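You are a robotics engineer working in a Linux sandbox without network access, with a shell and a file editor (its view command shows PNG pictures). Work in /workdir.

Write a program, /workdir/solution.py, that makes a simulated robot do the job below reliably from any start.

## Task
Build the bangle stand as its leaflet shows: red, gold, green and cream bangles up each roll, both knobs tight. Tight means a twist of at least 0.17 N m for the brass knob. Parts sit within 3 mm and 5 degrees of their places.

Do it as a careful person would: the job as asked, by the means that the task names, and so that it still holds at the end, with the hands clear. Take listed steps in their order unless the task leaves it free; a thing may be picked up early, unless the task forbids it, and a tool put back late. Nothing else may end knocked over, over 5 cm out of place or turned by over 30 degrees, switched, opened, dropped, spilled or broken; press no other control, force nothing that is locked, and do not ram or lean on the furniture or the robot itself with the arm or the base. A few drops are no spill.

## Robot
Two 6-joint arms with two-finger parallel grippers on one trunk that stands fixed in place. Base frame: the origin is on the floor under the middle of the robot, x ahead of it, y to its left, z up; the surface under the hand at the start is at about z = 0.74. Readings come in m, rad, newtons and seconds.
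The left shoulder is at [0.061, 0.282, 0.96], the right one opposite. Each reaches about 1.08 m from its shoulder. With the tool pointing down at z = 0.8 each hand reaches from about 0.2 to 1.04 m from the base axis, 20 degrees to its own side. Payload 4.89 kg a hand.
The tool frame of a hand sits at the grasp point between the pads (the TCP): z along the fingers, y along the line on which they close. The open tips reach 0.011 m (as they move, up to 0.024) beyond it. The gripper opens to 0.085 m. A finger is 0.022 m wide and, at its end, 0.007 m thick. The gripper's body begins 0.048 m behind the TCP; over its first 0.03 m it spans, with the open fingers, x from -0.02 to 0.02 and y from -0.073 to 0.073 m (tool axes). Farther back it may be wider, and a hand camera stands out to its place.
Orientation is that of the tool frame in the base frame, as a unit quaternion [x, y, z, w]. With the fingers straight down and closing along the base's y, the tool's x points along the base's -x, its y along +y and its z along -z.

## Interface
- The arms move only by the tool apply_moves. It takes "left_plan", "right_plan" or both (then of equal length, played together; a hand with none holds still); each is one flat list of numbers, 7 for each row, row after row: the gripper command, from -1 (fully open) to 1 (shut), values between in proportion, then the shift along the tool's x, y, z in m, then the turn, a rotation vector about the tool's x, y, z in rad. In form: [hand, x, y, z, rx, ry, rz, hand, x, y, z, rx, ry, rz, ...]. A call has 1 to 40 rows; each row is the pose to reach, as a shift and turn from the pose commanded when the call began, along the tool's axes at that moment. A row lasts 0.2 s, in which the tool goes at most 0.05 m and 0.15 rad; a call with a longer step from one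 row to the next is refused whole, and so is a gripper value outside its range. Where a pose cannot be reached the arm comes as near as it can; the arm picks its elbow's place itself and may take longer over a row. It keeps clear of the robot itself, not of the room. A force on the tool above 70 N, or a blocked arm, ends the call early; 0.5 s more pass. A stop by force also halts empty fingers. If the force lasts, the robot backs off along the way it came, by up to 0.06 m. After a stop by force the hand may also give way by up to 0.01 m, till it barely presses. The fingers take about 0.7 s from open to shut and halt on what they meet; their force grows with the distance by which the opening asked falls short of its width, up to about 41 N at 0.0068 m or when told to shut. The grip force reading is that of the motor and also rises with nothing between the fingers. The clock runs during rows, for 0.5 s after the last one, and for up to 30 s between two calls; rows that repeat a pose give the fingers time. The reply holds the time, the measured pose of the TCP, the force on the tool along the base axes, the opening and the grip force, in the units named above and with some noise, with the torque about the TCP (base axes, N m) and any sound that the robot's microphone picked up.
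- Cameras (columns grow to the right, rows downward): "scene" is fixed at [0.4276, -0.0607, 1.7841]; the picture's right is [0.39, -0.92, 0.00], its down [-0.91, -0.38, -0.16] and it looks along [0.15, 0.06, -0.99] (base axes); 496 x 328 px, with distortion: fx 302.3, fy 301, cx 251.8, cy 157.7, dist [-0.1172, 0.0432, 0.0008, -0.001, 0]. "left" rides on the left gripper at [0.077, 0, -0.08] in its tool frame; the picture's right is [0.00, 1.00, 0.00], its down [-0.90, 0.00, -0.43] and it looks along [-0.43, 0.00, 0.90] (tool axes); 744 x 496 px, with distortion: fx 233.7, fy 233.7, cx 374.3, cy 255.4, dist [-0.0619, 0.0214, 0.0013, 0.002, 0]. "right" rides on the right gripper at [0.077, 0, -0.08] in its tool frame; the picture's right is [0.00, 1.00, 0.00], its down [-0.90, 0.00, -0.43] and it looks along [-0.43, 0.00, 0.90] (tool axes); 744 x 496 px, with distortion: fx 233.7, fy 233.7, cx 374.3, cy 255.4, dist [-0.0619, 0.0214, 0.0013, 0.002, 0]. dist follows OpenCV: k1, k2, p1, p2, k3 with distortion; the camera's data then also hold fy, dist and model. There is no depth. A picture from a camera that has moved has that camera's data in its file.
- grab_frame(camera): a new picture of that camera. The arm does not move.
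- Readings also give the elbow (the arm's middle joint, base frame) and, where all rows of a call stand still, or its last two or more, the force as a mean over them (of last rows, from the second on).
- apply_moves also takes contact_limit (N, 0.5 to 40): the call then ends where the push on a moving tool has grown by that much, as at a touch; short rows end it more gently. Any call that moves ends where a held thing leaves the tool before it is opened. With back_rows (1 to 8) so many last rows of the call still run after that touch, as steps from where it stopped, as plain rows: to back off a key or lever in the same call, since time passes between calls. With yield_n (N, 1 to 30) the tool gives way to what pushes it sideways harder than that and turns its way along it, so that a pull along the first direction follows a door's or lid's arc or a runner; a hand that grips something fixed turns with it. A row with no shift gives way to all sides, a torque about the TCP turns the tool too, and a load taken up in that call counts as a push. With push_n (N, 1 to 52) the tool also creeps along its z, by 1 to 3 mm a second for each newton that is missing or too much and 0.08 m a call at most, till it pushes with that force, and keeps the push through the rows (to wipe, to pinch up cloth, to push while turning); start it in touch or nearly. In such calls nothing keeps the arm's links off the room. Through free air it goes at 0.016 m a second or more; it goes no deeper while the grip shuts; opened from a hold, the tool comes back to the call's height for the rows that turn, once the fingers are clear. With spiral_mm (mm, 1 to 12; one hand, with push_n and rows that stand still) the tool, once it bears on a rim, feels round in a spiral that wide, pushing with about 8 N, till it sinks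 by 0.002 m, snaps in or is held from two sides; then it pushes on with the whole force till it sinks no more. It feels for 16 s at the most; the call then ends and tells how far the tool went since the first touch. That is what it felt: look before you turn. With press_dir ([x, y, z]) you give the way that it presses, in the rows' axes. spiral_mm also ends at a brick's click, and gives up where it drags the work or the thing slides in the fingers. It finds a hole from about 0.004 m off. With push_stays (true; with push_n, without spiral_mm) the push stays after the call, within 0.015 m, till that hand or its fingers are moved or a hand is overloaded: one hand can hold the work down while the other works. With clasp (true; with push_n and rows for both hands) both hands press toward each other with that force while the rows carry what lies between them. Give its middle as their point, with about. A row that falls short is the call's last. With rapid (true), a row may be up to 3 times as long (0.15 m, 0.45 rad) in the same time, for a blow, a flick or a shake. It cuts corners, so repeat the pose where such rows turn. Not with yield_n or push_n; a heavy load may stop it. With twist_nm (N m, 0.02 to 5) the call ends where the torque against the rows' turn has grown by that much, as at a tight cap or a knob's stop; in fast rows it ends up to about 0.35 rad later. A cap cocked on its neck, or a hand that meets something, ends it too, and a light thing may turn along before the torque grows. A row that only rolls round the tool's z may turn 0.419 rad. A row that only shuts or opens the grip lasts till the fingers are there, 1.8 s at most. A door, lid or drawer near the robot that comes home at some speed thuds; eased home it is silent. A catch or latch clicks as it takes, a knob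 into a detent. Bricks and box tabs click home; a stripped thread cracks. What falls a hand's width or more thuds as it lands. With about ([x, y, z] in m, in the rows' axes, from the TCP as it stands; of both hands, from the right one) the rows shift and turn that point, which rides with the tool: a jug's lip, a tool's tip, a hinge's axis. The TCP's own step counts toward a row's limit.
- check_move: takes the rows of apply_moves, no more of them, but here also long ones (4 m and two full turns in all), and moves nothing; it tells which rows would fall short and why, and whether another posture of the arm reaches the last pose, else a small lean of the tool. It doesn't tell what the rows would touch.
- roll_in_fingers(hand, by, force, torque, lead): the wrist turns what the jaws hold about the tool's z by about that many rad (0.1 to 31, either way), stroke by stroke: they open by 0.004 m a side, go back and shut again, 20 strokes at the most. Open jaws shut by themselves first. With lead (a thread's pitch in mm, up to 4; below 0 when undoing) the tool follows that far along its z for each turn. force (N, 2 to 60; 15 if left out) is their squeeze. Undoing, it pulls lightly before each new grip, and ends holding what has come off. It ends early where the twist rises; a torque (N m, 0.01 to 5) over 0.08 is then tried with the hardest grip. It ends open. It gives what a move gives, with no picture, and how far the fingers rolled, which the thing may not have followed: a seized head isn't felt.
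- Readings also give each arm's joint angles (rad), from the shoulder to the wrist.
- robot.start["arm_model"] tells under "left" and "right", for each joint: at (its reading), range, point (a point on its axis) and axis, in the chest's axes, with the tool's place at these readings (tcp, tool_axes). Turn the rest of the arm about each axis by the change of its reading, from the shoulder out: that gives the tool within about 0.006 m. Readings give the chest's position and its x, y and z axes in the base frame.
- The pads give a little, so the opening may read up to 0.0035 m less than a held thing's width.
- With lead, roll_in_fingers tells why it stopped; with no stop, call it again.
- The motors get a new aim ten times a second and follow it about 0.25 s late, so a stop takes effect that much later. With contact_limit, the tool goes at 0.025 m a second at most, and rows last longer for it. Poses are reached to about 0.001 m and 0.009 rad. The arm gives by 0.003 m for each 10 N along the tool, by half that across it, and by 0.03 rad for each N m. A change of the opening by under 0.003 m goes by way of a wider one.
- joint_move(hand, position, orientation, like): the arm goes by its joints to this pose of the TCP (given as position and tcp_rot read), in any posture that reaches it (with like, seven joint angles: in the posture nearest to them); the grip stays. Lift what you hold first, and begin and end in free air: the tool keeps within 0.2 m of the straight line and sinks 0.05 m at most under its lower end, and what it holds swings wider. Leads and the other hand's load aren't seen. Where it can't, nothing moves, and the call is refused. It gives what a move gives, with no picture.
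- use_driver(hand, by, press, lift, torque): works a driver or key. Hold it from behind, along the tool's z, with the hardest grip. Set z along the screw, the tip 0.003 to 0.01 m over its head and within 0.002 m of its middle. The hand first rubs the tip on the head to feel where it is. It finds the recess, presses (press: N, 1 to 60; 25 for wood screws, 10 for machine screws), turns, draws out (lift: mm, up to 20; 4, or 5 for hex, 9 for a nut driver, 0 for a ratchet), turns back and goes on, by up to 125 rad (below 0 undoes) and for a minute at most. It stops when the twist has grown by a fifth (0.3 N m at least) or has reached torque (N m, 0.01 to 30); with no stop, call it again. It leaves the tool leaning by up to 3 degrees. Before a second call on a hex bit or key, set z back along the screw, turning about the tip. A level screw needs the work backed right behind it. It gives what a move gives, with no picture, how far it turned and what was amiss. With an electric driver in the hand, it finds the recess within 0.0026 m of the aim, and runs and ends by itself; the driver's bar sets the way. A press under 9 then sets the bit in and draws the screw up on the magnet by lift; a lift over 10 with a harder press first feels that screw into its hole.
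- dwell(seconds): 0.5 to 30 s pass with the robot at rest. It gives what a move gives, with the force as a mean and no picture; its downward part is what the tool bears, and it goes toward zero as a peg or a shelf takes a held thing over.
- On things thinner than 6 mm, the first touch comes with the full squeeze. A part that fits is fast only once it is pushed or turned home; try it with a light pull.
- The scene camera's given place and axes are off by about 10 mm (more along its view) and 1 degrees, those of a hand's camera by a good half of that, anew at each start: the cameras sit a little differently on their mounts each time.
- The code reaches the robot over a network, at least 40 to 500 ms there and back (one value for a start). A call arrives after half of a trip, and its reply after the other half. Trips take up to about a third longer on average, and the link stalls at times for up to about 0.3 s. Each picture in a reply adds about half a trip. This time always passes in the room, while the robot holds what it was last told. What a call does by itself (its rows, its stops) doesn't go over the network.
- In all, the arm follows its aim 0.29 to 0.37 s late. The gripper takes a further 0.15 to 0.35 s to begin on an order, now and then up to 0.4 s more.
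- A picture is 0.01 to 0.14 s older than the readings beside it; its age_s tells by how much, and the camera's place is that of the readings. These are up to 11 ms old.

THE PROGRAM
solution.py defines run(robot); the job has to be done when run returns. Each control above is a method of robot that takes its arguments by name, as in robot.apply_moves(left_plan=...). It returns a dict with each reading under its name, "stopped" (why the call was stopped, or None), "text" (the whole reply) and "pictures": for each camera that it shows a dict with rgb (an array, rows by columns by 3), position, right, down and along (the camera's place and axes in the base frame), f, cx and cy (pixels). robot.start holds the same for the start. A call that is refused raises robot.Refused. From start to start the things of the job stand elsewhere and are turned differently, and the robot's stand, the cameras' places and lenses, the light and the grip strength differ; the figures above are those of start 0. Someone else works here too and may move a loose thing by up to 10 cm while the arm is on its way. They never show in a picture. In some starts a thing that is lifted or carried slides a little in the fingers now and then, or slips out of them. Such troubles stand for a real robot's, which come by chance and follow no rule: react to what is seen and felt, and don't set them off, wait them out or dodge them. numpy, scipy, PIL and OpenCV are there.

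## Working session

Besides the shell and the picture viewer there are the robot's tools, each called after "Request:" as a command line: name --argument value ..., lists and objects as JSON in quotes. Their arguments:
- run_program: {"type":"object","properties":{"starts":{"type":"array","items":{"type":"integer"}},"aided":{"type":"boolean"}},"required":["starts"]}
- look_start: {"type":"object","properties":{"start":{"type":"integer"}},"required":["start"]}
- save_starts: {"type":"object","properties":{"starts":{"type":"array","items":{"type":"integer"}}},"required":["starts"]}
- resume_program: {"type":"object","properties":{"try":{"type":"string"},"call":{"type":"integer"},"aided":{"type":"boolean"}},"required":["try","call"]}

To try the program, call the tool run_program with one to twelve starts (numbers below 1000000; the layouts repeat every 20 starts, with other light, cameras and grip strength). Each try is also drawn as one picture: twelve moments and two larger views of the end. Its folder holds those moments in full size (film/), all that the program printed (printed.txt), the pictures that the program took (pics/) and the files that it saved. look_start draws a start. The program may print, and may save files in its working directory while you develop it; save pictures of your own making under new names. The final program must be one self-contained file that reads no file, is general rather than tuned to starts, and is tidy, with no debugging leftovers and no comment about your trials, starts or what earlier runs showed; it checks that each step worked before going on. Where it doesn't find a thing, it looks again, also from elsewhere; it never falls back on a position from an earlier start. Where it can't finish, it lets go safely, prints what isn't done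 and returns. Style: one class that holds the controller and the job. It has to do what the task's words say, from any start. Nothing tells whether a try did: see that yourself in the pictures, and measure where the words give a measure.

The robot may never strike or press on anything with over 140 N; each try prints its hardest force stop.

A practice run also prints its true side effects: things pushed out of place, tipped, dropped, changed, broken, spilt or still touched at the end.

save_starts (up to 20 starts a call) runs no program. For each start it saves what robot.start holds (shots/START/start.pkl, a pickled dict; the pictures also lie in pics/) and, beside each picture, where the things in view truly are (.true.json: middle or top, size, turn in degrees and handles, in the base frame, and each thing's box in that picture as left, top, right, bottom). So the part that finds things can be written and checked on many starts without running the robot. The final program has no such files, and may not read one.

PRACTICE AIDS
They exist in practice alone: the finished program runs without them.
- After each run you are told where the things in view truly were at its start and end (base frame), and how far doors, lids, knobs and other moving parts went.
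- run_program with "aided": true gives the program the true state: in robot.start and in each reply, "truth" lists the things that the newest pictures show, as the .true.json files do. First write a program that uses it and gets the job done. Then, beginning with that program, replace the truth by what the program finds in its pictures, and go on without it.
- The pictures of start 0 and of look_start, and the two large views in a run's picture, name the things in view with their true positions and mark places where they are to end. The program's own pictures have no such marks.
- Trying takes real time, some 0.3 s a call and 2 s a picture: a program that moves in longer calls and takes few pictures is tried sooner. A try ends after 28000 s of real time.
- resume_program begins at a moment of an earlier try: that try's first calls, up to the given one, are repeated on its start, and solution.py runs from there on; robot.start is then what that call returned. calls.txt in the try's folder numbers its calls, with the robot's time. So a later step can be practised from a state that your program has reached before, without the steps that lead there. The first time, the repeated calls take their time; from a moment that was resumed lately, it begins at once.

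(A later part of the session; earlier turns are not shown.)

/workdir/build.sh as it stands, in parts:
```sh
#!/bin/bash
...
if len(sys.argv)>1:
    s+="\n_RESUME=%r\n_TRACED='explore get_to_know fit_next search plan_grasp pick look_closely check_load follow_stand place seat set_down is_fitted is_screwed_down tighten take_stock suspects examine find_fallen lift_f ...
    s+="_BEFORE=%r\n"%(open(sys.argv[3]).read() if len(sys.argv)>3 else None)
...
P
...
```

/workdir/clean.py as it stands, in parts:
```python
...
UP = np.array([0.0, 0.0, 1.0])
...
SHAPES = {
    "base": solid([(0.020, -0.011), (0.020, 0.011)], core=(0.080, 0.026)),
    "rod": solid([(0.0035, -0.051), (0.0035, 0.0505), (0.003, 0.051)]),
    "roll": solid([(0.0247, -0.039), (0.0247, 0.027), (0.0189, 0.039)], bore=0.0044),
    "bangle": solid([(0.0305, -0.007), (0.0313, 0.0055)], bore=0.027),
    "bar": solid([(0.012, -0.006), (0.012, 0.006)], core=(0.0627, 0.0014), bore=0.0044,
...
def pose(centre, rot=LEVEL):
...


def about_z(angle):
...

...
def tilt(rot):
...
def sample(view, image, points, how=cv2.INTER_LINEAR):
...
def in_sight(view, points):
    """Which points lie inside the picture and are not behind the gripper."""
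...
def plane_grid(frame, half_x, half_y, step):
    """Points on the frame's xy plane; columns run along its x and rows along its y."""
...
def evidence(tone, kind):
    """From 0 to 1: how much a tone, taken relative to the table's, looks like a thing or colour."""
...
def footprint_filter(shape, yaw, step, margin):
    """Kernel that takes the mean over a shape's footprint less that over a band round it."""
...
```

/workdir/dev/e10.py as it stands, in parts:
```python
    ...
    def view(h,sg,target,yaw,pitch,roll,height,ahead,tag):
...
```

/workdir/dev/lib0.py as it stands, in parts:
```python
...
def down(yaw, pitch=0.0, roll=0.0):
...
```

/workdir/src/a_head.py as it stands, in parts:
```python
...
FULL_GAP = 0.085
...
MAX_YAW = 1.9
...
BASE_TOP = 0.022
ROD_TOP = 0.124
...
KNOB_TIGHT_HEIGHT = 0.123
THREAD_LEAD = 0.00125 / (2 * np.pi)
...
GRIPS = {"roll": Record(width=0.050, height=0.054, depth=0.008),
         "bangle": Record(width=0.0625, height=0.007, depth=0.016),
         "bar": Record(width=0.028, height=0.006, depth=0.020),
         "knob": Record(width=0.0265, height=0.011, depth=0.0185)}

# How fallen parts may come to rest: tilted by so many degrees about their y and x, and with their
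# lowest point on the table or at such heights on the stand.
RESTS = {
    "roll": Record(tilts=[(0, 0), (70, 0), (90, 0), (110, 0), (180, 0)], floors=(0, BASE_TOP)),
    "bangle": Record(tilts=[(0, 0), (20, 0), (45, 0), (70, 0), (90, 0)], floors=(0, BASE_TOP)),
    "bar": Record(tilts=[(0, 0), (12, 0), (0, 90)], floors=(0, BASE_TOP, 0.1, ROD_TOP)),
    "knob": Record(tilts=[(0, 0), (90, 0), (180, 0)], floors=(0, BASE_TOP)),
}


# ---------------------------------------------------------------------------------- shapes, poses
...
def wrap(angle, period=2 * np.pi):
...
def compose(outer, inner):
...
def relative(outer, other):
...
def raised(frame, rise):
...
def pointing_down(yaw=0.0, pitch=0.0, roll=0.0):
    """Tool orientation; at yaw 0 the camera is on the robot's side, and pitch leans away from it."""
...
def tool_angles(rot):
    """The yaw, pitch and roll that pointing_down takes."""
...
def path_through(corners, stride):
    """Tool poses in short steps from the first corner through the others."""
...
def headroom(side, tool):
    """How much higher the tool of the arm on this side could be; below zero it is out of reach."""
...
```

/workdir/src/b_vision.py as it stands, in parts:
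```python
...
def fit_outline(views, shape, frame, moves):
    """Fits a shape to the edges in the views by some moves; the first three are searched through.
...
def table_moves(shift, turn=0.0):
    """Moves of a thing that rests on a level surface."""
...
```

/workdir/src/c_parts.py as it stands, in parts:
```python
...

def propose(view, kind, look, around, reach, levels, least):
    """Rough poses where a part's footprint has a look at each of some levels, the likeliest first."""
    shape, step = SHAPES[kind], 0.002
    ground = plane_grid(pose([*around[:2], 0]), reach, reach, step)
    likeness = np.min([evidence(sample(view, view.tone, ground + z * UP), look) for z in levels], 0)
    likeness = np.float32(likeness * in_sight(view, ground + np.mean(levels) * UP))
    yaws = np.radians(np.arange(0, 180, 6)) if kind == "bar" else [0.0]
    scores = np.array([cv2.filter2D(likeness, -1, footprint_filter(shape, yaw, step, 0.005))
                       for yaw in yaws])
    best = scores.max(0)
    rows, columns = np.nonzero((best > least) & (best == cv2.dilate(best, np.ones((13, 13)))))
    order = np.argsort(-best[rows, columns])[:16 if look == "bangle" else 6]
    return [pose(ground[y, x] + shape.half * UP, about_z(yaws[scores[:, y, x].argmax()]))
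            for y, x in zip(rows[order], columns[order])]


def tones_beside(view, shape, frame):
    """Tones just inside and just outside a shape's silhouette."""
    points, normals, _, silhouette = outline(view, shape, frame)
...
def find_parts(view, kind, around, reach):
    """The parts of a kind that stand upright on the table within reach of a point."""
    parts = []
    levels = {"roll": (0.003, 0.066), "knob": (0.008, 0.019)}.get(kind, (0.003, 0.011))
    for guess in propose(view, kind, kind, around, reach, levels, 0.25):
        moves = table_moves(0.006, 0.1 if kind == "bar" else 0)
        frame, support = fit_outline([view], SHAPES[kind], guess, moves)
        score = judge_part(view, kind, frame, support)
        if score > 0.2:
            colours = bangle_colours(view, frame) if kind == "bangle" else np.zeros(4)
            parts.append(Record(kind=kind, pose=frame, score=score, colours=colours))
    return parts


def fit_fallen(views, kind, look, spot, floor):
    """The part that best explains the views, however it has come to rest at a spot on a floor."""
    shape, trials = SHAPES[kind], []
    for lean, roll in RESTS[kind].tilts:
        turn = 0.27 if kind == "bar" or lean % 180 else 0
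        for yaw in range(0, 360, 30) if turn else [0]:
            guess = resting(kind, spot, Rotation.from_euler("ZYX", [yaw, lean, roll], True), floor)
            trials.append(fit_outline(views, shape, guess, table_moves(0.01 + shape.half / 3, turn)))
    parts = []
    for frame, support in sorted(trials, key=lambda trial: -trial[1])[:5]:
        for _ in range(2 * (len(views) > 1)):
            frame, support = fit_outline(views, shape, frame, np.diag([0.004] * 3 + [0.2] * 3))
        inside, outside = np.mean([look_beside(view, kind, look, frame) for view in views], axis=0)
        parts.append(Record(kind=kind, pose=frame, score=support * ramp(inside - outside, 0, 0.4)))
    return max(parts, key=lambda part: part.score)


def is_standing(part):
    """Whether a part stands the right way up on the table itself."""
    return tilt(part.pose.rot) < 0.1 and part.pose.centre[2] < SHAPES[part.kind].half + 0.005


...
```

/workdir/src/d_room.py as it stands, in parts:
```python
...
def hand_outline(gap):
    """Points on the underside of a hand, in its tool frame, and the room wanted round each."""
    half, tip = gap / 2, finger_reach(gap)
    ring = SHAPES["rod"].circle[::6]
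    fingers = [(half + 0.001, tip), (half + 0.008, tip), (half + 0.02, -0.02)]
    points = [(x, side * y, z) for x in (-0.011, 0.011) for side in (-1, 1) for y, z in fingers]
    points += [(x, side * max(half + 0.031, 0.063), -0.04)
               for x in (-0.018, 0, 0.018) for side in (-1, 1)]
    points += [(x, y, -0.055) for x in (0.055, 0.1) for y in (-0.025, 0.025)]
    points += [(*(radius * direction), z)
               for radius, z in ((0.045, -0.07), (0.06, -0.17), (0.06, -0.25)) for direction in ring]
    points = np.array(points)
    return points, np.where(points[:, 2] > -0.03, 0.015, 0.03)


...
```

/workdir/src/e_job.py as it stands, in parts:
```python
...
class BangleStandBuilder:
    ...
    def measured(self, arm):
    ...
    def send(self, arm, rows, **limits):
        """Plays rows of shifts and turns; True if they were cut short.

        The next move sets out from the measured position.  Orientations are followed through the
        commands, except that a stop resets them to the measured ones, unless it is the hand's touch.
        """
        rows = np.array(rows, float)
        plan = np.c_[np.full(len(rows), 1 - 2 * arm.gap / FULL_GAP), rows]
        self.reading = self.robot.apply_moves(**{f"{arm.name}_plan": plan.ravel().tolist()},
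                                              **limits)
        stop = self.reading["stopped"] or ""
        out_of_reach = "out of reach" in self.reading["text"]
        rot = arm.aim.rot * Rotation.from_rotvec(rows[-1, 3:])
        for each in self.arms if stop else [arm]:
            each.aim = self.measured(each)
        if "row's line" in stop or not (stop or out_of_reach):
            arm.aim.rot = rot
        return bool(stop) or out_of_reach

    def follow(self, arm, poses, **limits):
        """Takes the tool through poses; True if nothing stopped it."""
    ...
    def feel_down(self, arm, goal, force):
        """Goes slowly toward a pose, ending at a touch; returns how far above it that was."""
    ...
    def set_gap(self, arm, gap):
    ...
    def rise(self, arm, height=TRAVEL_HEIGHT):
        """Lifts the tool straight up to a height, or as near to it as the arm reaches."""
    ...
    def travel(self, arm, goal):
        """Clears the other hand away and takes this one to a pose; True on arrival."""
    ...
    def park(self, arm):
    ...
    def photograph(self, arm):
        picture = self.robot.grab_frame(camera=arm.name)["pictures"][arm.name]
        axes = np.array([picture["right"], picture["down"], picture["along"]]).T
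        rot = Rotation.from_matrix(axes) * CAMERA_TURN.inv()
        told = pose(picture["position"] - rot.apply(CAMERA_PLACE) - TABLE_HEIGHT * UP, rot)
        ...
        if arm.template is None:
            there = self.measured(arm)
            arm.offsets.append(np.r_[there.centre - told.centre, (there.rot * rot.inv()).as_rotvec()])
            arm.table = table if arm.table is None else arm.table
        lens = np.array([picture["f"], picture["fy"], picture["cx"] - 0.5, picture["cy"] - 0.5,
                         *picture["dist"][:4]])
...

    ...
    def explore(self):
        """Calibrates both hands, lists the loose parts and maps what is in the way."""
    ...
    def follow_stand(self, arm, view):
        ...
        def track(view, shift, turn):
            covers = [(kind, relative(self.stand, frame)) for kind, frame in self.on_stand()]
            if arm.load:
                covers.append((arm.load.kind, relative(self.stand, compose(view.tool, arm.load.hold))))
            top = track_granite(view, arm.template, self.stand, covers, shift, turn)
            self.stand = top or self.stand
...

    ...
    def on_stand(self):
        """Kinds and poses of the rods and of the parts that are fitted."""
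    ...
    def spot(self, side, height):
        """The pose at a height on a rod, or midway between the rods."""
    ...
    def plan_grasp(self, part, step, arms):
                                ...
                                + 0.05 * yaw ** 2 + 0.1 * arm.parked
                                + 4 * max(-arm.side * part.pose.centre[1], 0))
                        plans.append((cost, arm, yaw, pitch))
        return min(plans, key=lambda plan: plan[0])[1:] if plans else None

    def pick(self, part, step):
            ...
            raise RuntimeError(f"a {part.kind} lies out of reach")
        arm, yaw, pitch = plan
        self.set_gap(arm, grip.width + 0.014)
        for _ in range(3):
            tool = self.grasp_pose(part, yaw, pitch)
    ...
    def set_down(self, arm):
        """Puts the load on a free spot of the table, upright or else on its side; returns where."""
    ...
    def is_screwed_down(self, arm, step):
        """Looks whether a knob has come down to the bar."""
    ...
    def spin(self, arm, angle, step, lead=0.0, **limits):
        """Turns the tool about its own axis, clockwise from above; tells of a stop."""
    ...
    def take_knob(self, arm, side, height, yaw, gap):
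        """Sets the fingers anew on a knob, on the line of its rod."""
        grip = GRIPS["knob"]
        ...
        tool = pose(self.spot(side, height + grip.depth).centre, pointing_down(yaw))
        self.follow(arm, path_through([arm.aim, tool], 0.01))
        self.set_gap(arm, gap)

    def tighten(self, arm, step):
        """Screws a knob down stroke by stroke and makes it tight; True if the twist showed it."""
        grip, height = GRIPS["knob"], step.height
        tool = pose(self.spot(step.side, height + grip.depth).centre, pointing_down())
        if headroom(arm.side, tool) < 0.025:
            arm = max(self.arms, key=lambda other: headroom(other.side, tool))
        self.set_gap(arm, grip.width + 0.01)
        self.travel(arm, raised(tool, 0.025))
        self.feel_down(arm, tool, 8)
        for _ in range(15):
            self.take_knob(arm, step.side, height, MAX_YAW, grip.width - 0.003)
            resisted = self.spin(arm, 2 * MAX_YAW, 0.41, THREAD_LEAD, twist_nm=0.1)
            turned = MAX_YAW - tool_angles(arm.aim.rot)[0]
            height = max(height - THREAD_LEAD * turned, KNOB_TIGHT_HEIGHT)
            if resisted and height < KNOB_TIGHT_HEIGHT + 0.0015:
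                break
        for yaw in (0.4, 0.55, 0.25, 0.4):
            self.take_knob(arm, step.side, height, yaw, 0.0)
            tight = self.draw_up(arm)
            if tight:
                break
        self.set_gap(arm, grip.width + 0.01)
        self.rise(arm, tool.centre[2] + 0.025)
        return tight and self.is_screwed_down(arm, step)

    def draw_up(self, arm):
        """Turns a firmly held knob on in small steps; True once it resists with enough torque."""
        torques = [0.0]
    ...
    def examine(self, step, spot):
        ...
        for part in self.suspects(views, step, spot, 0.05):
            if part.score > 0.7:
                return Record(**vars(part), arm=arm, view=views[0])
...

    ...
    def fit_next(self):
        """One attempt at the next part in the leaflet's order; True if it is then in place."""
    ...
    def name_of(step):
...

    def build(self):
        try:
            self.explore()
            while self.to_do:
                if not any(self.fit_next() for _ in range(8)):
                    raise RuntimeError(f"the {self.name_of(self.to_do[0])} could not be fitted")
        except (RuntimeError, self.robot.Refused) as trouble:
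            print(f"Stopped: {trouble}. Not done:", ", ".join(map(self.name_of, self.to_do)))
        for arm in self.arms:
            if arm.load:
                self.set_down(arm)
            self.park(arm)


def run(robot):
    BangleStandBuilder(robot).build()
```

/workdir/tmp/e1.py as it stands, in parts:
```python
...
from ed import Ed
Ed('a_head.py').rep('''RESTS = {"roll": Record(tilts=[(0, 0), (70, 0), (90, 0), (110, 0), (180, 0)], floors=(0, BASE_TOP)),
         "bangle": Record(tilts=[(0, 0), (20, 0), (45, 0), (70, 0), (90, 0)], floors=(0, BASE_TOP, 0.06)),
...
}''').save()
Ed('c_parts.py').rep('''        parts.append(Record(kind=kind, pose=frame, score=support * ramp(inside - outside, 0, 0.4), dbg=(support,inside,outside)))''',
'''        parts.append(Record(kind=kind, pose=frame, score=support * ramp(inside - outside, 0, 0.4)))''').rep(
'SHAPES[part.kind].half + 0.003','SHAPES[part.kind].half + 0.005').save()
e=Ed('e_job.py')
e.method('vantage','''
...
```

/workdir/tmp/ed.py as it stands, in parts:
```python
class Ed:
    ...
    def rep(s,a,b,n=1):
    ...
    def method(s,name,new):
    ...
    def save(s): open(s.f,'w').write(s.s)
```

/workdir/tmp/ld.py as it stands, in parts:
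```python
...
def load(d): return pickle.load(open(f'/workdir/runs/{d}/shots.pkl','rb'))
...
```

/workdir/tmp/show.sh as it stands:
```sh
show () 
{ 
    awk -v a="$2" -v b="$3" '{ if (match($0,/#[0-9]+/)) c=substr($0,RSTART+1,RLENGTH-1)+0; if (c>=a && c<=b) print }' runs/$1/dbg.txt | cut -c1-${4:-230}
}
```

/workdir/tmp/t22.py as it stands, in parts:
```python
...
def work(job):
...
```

View /workdir/tmp/a.png

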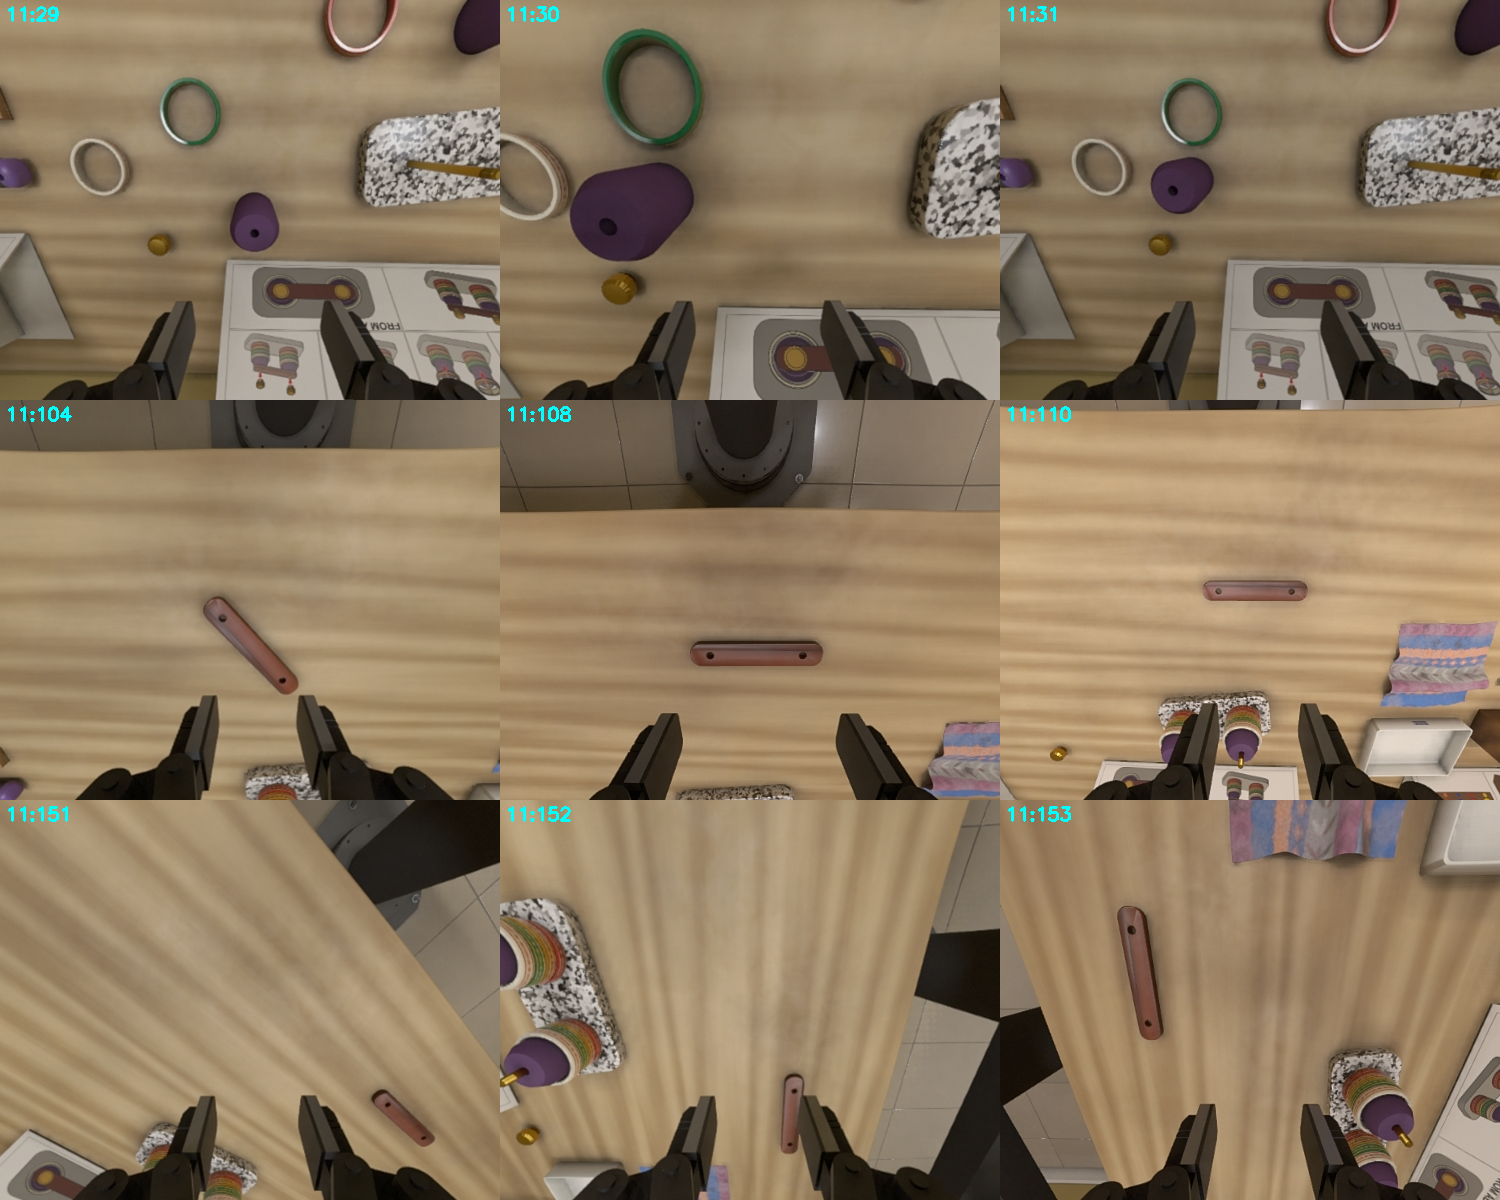

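```bash
cd /workdir; source tmp/show.sh; show 028_start11 428 500 200 | grep -E "< suspects|> examine" ; cat > tmp/e2.py <<'EOF'
import sys; sys.path.insert(0,'/workdir/tmp')
from ed import Ed
c=Ed('c_parts.py')
c.method('propose','''
def propose(view, kind, look, around, reach, levels, least):
    """Rough poses where a part's footprint has a look at some levels, the likeliest first."""
    shape, step = SHAPES[kind], 0.002
    size = reach + shape.radius + shape.core.max() + 0.015
    ground = plane_grid(pose([*around[:2], 0]), size, size, step)
    likeness = np.min([evidence(sample(view, view.tone, ground + z * UP), look) for z in levels], 0)
    likeness = np.float32(likeness * in_sight(view, ground + np.mean(levels) * UP))
    yaws = np.radians(np.arange(0, 180, 6)) if kind == "bar" else [0.0]
    scores = np.array([cv2.filter2D(likeness, -1, footprint_filter(shape, yaw, step, 0.005))
                       for yaw in yaws])
    best, within = scores.max(0), np.abs(ground[..., :2] - around[:2]).max(-1) < reach
    peaks = within & (best > least) & (best == cv2.dilate(best, np.ones((13, 13))))
    rows, columns = np.nonzero(peaks)
    order = np.argsort(-best[peaks])[:16 if look == "bangle" else 6]
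    return [pose(ground[y, x] + shape.half * UP, about_z(yaws[scores[:, y, x].argmax()]))
            for y, x in zip(rows[order], columns[order])]
''').rep('tilt(part.pose.rot) < 0.1 and','tilt(part.pose.rot) < 0.2 and').save()
Ed('e_job.py').rep('part.score > 0.7:','part.score > 0.72:').save()
EOF
python3 tmp/e2.py; ./build.sh; cat tmp/ld.py; ls tmp/*.py
```

```text
        < suspects = [{kind=bar pose=P(500.3 42.1 6.1|90.2 -1.2 8.5) score=0.6165}, {kind=bar pose=P(500.4 95.8 6.1|-90.2 -0.3 -7.1) score=0.6078}, {kind=bar pose=P(556.1 105.5 5.5|-24.3 0.4 -1.4) sco
      > examine {kind=bar colour=None height=0.106 side=0} [0.608, 0.381, 0.006]
        < suspects = [{kind=bar pose=P(597.1 366.1 17.5|87.6 4.2 86.0) score=0.5943}, {kind=bar pose=P(597.0 353.0 17.5|86.8 6.5 86.3) score=0.5853}, {kind=bar pose=P(598.8 408.8 14.5|89.0 0.9 87.1) s
      > examine {kind=bar colour=None height=0.106 side=0} [0.704, 0.001, 0.035]
        < suspects = [{kind=bar pose=P(700.5 -0.7 39.7|96.2 -0.6 84.1) score=0.3269}, {kind=bar pose=P(753.9 17.4 137.5|56.7 0.8 86.2) score=0.1438}, {kind=bar pose=P(718.3 6.7 18.9|-73.8 10.4 2.3) sc
      > examine {kind=bar colour=None height=0.106 side=0} [0.658, 0.384, 0.013]
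        < suspects = [{kind=bar pose=P(655.7 377.3 14.2|-90.2 -2.4 87.3) score=0.5271}, {kind=bar pose=P(662.3 355.5 18.2|-90.3 7.2 -11.5) score=0.456}, {kind=bar pose=P(662.1 336.9 16.6|-90.6 6.8 -15
      < suspects = [{kind=bar pose=P(500.1 69.9 6.0|-90.4 0.0 0.0) score=0.984}, {kind=bar pose=P(600.9 379.6 13.4|89.4 0.0 90.0) score=0.6818}, {kind=bar pose=P(656.7 396.1 13.4|95.2 0.0 90.0) score=
      < suspects = [{kind=bar pose=P(676.5 378.5 13.4|92.3 0.0 90.0) score=0.6663}, {kind=bar pose=P(653.9 396.5 13.4|-87.0 0.0 90.0) score=0.6573}, {kind=bar pose=P(616.4 373.5 21.4|-99.1 12.0 0.0) s
      < suspects = [{kind=bar pose=P(499.9 69.6 6.0|89.8 0.0 0.0) score=1}, {kind=bar pose=P(660.0 327.4 21.4|85.6 12.0 0.0) score=0.5993}, {kind=bar pose=P(604.1 327.4 6.0|88.1 0.0 0.0) score=0.523}]
      > examine {kind=bar colour=None height=0.106 side=0} [0.66, 0.327, 0.021]
        < suspects = [{kind=bar pose=P(600.9 380.7 3.4|87.6 -2.0 86.3) score=0.6072}, {kind=bar pose=P(657.4 375.4 12.7|91.5 -3.6 87.4) score=0.5498}, {kind=bar pose=P(604.6 317.7 4.4|88.2 4.8 -4.2) s
      > examine {kind=bar colour=None height=0.106 side=0} [0.604, 0.327, 0.006]
        < suspects = [{kind=bar pose=P(606.0 379.1 7.3|88.6 -0.7 -13.5) score=0.5983}, {kind=bar pose=P(555.1 373.2 15.0|-89.2 -2.9 89.1) score=0.5422}, {kind=bar pose=P(556.1 308.7 14.2|-88.8 -1.3 88
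      < suspects = [{kind=bar pose=P(598.8 383.6 13.4|87.9 0.0 90.0) score=0.6936}, {kind=bar pose=P(659.4 380.4 21.4|87.1 12.0 0.0) score=0.638}, {kind=bar pose=P(659.4 380.3 21.4|87.1 12.0 0.0) scor
      < suspects = [{kind=bar pose=P(612.7 328.3 21.4|91.1 12.0 -0.0) score=0.4039}]
      < suspects = [{kind=bar pose=P(500.2 69.9 6.0|89.7 0.0 0.0) score=1}, {kind=bar pose=P(556.2 377.6 13.4|91.0 0.0 90.0) score=0.47}, {kind=bar pose=P(495.0 -7.9 13.4|-94.2 0.0 90.0) score=0.466}]
      < suspects = [{kind=bar pose=P(500.3 69.4 6.0|89.9 0.0 0.0) score=1}, {kind=bar pose=P(500.5 103.4 6.0|89.5 0.0 0.0) score=0.5741}, {kind=bar pose=P(721.7 18.9 21.4|88.8 12.0 0.0) score=0.4475},
      > examine {kind=bar colour=None height=0.106 side=0} [0.5, 0.103, 0.006]
        < suspects = [{kind=bar pose=P(500.4 69.3 5.7|89.9 -0.3 4.8) score=0.9699}, {kind=bar pose=P(500.6 96.9 5.3|89.3 1.8 4.3) score=0.6071}, {kind=bar pose=P(500.7 133.1 5.8|89.6 0.5 3.8) score=0.
1512 solution.py
import sys,pickle,glob; sys.path.insert(0,'/workdir/tmp')
from mont import *
exec(open('/workdir/clean.py').read())
exec('def draw'+open('/workdir/tmp/data.py').read().split('def draw')[1])
np.set_printoptions(suppress=True,linewidth=200)
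def load(d): return pickle.load(open(f'/workdir/runs/{d}/shots.pkl','rb'))
def view_of(s):
    rgb=cv2.imdecode(s['rgb'],1)
    return make_view(Record(rgb=rgb,tone=log_tone(rgb)-s['table'],gap=s['gap'],tool=s['tool'],lens=s['lens']),s['cal'])
def true_near(s,p,name):
    ts=[t for t in s['truth'] or [] if t['name']==name]
    if not ts: return None
    t=min(ts,key=lambda t:np.linalg.norm(np.array(t['centre'])-[0,0,.74]-p))
    return pose(np.array(t['centre'])-[0,0,.74],about_z(np.radians(t['yaw'])))
NAME=dict(roll='flocked roll',bangle='bangle',bar='carrying bar',knob='brass knob')
tmp/cal0.py
tmp/cal1.py
tmp/cal2.py
tmp/data.py
tmp/e1.py
tmp/e2.py
tmp/ed.py
tmp/exp.py
tmp/g0.py
tmp/geo.py
tmp/l.py
tmp/ld.py
tmp/mont.py
tmp/rec.py
tmp/summ.py
tmp/survey.py
tmp/t1.py
tmp/t10.py
tmp/t11.py
tmp/t12.py
tmp/t13.py
tmp/t14.py
tmp/t15.py
tmp/t16.py
tmp/t17.py
tmp/t18.py
tmp/t19.py
tmp/t2.py
tmp/t20.py
tmp/t21.py
tmp/t22.py
tmp/t3.py
tmp/t4.py
tmp/t5.py
tmp/t6.py
tmp/t7.py
tmp/t8.py
tmp/t9.py
tmp/tq.py
tmp/truth.py
tmp/v.py
tmp/vis0.py
```

```bash
cd /workdir; cat > tmp/e3.py <<'EOF'
import sys; sys.path.insert(0,'/workdir/tmp')
from ed import Ed
Ed('a_head.py').rep('''# How fallen parts may come to rest: tilted by so many degrees about their y and x, and with their
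# lowest point on the table or at such heights on the stand.
RESTS = {
    "roll": Record(tilts=[(0, 0), (70, 0), (90, 0), (110, 0), (180, 0)], floors=(0, BASE_TOP)),
    "bangle": Record(tilts=[(0, 0), (20, 0), (45, 0), (70, 0), (90, 0)], floors=(0, BASE_TOP)),
    "bar": Record(tilts=[(0, 0), (12, 0), (0, 90)], floors=(0, BASE_TOP, 0.1, ROD_TOP)),
    "knob": Record(tilts=[(0, 0), (90, 0), (180, 0)], floors=(0, BASE_TOP)),
}''','''# How fallen parts may come to rest: tilted by so many degrees about their y and x, and with their
# lowest point on the table or at such heights on the stand; and the score that tells one for sure.
RESTS = {"roll": Record(tilts=[(0, 0), (70, 0), (90, 0), (110, 0), (180, 0)],
                        floors=(0, BASE_TOP), sure=0.7),
         "bangle": Record(tilts=[(0, 0), (20, 0), (45, 0), (70, 0), (90, 0)],
                          floors=(0, BASE_TOP), sure=0.65),
         "bar": Record(tilts=[(0, 0), (12, 0), (0, 90)],
                       floors=(0, BASE_TOP, 0.1, ROD_TOP), sure=0.78),
         "knob": Record(tilts=[(0, 0), (90, 0), (180, 0)],
                        floors=(0, BASE_TOP), sure=0.7)}''').save()
Ed('c_parts.py').rep('Record(kind=kind, pose=frame, score=score, colours=colours)','Record(kind=kind, pose=frame, score=score, colours=colours, tried=[])').save()
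e=Ed('e_job.py')
e.rep('part.score > 0.72:','part.score > RESTS[part.kind].sure:')
e.rep('''                                + 4 * max(-arm.side * part.pose.centre[1], 0))
''','''                                + 4 * max(-arm.side * part.pose.centre[1], 0)
                                + sum(abs(wrap(yaw - tried, np.pi)) < 0.4 for tried in part.tried))
''')
e.rep('''        arm, yaw, pitch = plan
''','''        arm, yaw, pitch = plan
        part.tried.append(yaw)
''')
e.method('tighten','''
    def tighten(self, arm, step):
        """Makes a knob tight; True if both the twist and a look at its height show that."""
        grip = GRIPS["knob"]
        tool = pose(self.spot(step.side, step.height + grip.depth).centre, pointing_down())
        if headroom(arm.side, tool) < 0.025:
            arm = max(self.arms, key=lambda other: headroom(other.side, tool))
        self.set_gap(arm, grip.width + 0.01)
        tight = (self.travel(arm, raised(tool, 0.025)) and self.feel_down(arm, tool, 8) < 0.004
                 and self.screw_down(arm, step.side, step.height))
        self.set_gap(arm, grip.width + 0.01)
        self.rise(arm, tool.centre[2] + 0.025)
        return self.is_screwed_down(arm, step) and tight

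    def screw_down(self, arm, side, height):
        """Turns a knob down stroke by stroke, at last with a firm grip; True once it resists."""
        for _ in range(15):
            if not self.take_knob(arm, side, height, MAX_YAW, GRIPS["knob"].width - 0.003):
                return False
            resisted = self.spin(arm, 2 * MAX_YAW, 0.41, THREAD_LEAD, twist_nm=0.1)
            turned = MAX_YAW - tool_angles(arm.aim.rot)[0]
            height = max(height - THREAD_LEAD * turned, KNOB_TIGHT_HEIGHT)
            if resisted and height < KNOB_TIGHT_HEIGHT + 0.0015:
                break
        return any(self.take_knob(arm, side, height, yaw, 0.0) and self.draw_up(arm)
                   for yaw in (0.4, 0.55, 0.25, 0.4))
''')
e.rep('''        """Sets the fingers anew on a knob, on the line of its rod."""''','''        """Sets the fingers anew on a knob, on the line of its rod; True if they meet it."""''')
e.rep('''        self.follow(arm, path_through([arm.aim, tool], 0.01))
        self.set_gap(arm, gap)
''','''        self.follow(arm, path_through([arm.aim, tool], 0.01))
        self.set_gap(arm, gap)
        return self.reading[f"{arm.name}_finger_gap"] > gap + 0.001
''')
e.method('build','''
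    def build(self):
        try:
            self.explore()
            while self.to_do:
                if not any(self.fit_next() for _ in range(8)):
                    raise RuntimeError(f"the {self.name_of(self.to_do[0])} could not be fitted")
        except Exception as trouble:
            print(f"Stopped: {trouble}. Not done:", ", ".join(map(self.name_of, self.to_do)))
        for arm in sorted(self.arms, key=lambda arm: arm.parked):
            self.withdraw(arm)

    def withdraw(self, arm):
        """Frees a hand of what it holds and takes it clear of the work."""
        try:
            if arm.load:
                self.set_down(arm)
            self.set_gap(arm, max(arm.gap, GRIPS["knob"].width + 0.01))
            self.park(arm)
        except self.robot.Refused as trouble:
            print(f"The {arm.name} hand could not be taken clear: {trouble}")
''')
e.save()
EOF
python3 tmp/e3.py; ./build.sh; awk 'length>100 {print FILENAME":"FNR": "$0}' src/*.py; grep -h -B1 "twist_nm" runs/028_start1[013]/dbg.txt | grep -v twist_nm | grep -o "gap=.*" | sort | uniq -c | sort -k2 | head -30
```

```text
1526 solution.py
src/a_head.py:152:     """Tool orientation; at yaw 0 the camera is on the robot's side, and pitch leans away from it."""
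src/b_vision.py:136:     The flags mark the silhouette, whose normals point outward.  A thin ring is best told by its rim.
src/b_vision.py:254:     return cv2.GaussianBlur(grey, (0, 0), 0.0007 / step) - cv2.GaussianBlur(grey, (0, 0), 0.004 / step)
src/b_vision.py:266:     return best, np.array([x - scores.shape[1] // 2 + fine[0], y - scores.shape[0] // 2 + fine[1], 0])
src/c_parts.py:106:             trials.append(fit_outline(views, shape, guess, table_moves(0.01 + shape.half / 3, turn)))
src/d_room.py:72:                for radius, z in ((0.045, -0.07), (0.06, -0.17), (0.06, -0.25)) for direction in ring]
src/e_job.py:33:         commands, except that a stop resets them to the measured ones, unless it is the hand's touch.
src/e_job.py:120:             arm.offsets.append(np.r_[there.centre - told.centre, (there.rot * rot.inv()).as_rotvec()])
src/e_job.py:219:                 covers.append((arm.load.kind, relative(self.stand, compose(view.tool, arm.load.hold))))
src/e_job.py:405:         frame, support = fit_outline([view], SHAPES[load.kind], compose(view.tool, load.hold), moves)
src/e_job.py:445:         """Lowers the load from over its place, feeling round if it catches; True once it is down."""
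src/e_job.py:668:         """Finds a part that has fallen, and sees to it that it stands on the table and is listed."""
      1 gap=0.0257 5.5  
      1 gap=0.0259 5.4  
      1 gap=0.026 6.1  
      1 gap=0.026 6.4  
      1 gap=0.026 6.6  
      1 gap=0.026 7.5  
      1 gap=0.0261 5.7  
      1 gap=0.0261 6.2  
      1 gap=0.0261 8.0  
      1 gap=0.0263 9.3  
      1 gap=0.0263 9.4  
      1 gap=0.0264 7.7  
      1 gap=0.0264 9.1  
      1 gap=0.0265 6.0  
      1 gap=0.0265 6.7  
      2 gap=0.0265 8.1  
      1 gap=0.0265 8.3  
      1 gap=0.0265 9.1  
      1 gap=0.0265 9.6  
      1 gap=0.0265 9.8  
      1 gap=0.0266 10.7  
      2 gap=0.0266 6.9  
      1 gap=0.0266 7.5  
      1 gap=0.0266 8.3  
      1 gap=0.0266 9.3  
      1 gap=0.0266 9.4  
      1 gap=0.0267 10.5  
      1 gap=0.0267 6.1  
      1 gap=0.0267 6.5  
      1 gap=0.0267 6.7  
```

```bash
cd /workdir; cat > tmp/e4.py <<'EOF'
import sys; sys.path.insert(0,'/workdir/tmp')
from ed import Ed
Ed('a_head.py').rep('''"""Tool orientation; at yaw 0 the camera is on the robot's side, and pitch leans away from it."""''','''"""Tool orientation: at yaw 0 the camera is on the robot's side; pitch leans away from it."""''').save()
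Ed('b_vision.py').rep('''    The flags mark the silhouette, whose normals point outward.  A thin ring is best told by its rim.''','''    The flags mark the silhouette, whose normals point outward.  A thin ring is told by its rim.''').rep('''    return cv2.GaussianBlur(grey, (0, 0), 0.0007 / step) - cv2.GaussianBlur(grey, (0, 0), 0.004 / step)''','''    fine, coarse = (cv2.GaussianBlur(grey, (0, 0), size / step) for size in (0.0007, 0.004))
    return fine - coarse''').rep('''    return best, np.array([x - scores.shape[1] // 2 + fine[0], y - scores.shape[0] // 2 + fine[1], 0])''','''    return best, np.r_[np.array([x, y]) - np.array(scores.shape[::-1]) // 2 + fine, 0]''').save()
Ed('c_parts.py').rep('''        for yaw in range(0, 360, 30) if turn else [0]:''','''        moves = table_moves(0.01 + shape.half / 3, turn)
        for yaw in range(0, 360, 30) if turn else [0]:''').rep('fit_outline(views, shape, guess, table_moves(0.01 + shape.half / 3, turn))','fit_outline(views, shape, guess, moves)').save()
Ed('d_room.py').rep('''    points += [(*(radius * direction), z)
               for radius, z in ((0.045, -0.07), (0.06, -0.17), (0.06, -0.25)) for direction in ring]''','''    points += [(*(radius * direction), z) for direction in ring
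               for radius, z in ((0.045, -0.07), (0.06, -0.17), (0.06, -0.25))]''').save()
e=Ed('e_job.py')
e.rep('''        The next move sets out from the measured position.  Orientations are followed through the
        commands, except that a stop resets them to the measured ones, unless it is the hand's touch.''','''        The next move sets out from the measured position.  Orientations are followed through the
        commands; any stop but the hand's own touch resets them to the measured ones.''')
e.rep('''            there = self.measured(arm)
            arm.offsets.append(np.r_[there.centre - told.centre, (there.rot * rot.inv()).as_rotvec()])
''','''            there = self.measured(arm)
            turn = there.rot * rot.inv()
            arm.offsets.append(np.r_[there.centre - told.centre, turn.as_rotvec()])
''')
e.rep('''            covers = [(kind, relative(self.stand, frame)) for kind, frame in self.on_stand()]
            if arm.load:
                covers.append((arm.load.kind, relative(self.stand, compose(view.tool, arm.load.hold))))
''','''            held = [(arm.load.kind, compose(view.tool, arm.load.hold))] if arm.load else []
            covers = [(kind, relative(self.stand, frame)) for kind, frame in self.on_stand() + held]
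''')
e.rep('''        frame, support = fit_outline([view], SHAPES[load.kind], compose(view.tool, load.hold), moves)
''','''        expected = compose(view.tool, load.hold)
        frame, support = fit_outline([view], SHAPES[load.kind], expected, moves)
''')
e.rep('''"""Lowers the load from over its place, feeling round if it catches; True once it is down."""''','''"""Lowers the load into its place, feeling round if it catches; True once it is down."""''')
e.rep('''"""Finds a part that has fallen, and sees to it that it stands on the table and is listed."""''','''"""Finds a fallen part, and sees to it that it stands on the table and is listed."""''')
e.rep('self.set_gap(arm, max(arm.gap, GRIPS["knob"].width + 0.01))','self.set_gap(arm, FULL_GAP)')
e.save()
EOF
python3 tmp/e4.py; ./build.sh; awk 'length>100 {print FILENAME":"FNR": "$0}' src/*.py; sed -i 's/is_screwed_down tighten/is_screwed_down tighten screw_down/' build.sh; ./build.sh dev
```

```text
1529 solution.py
1643 solution.py
```

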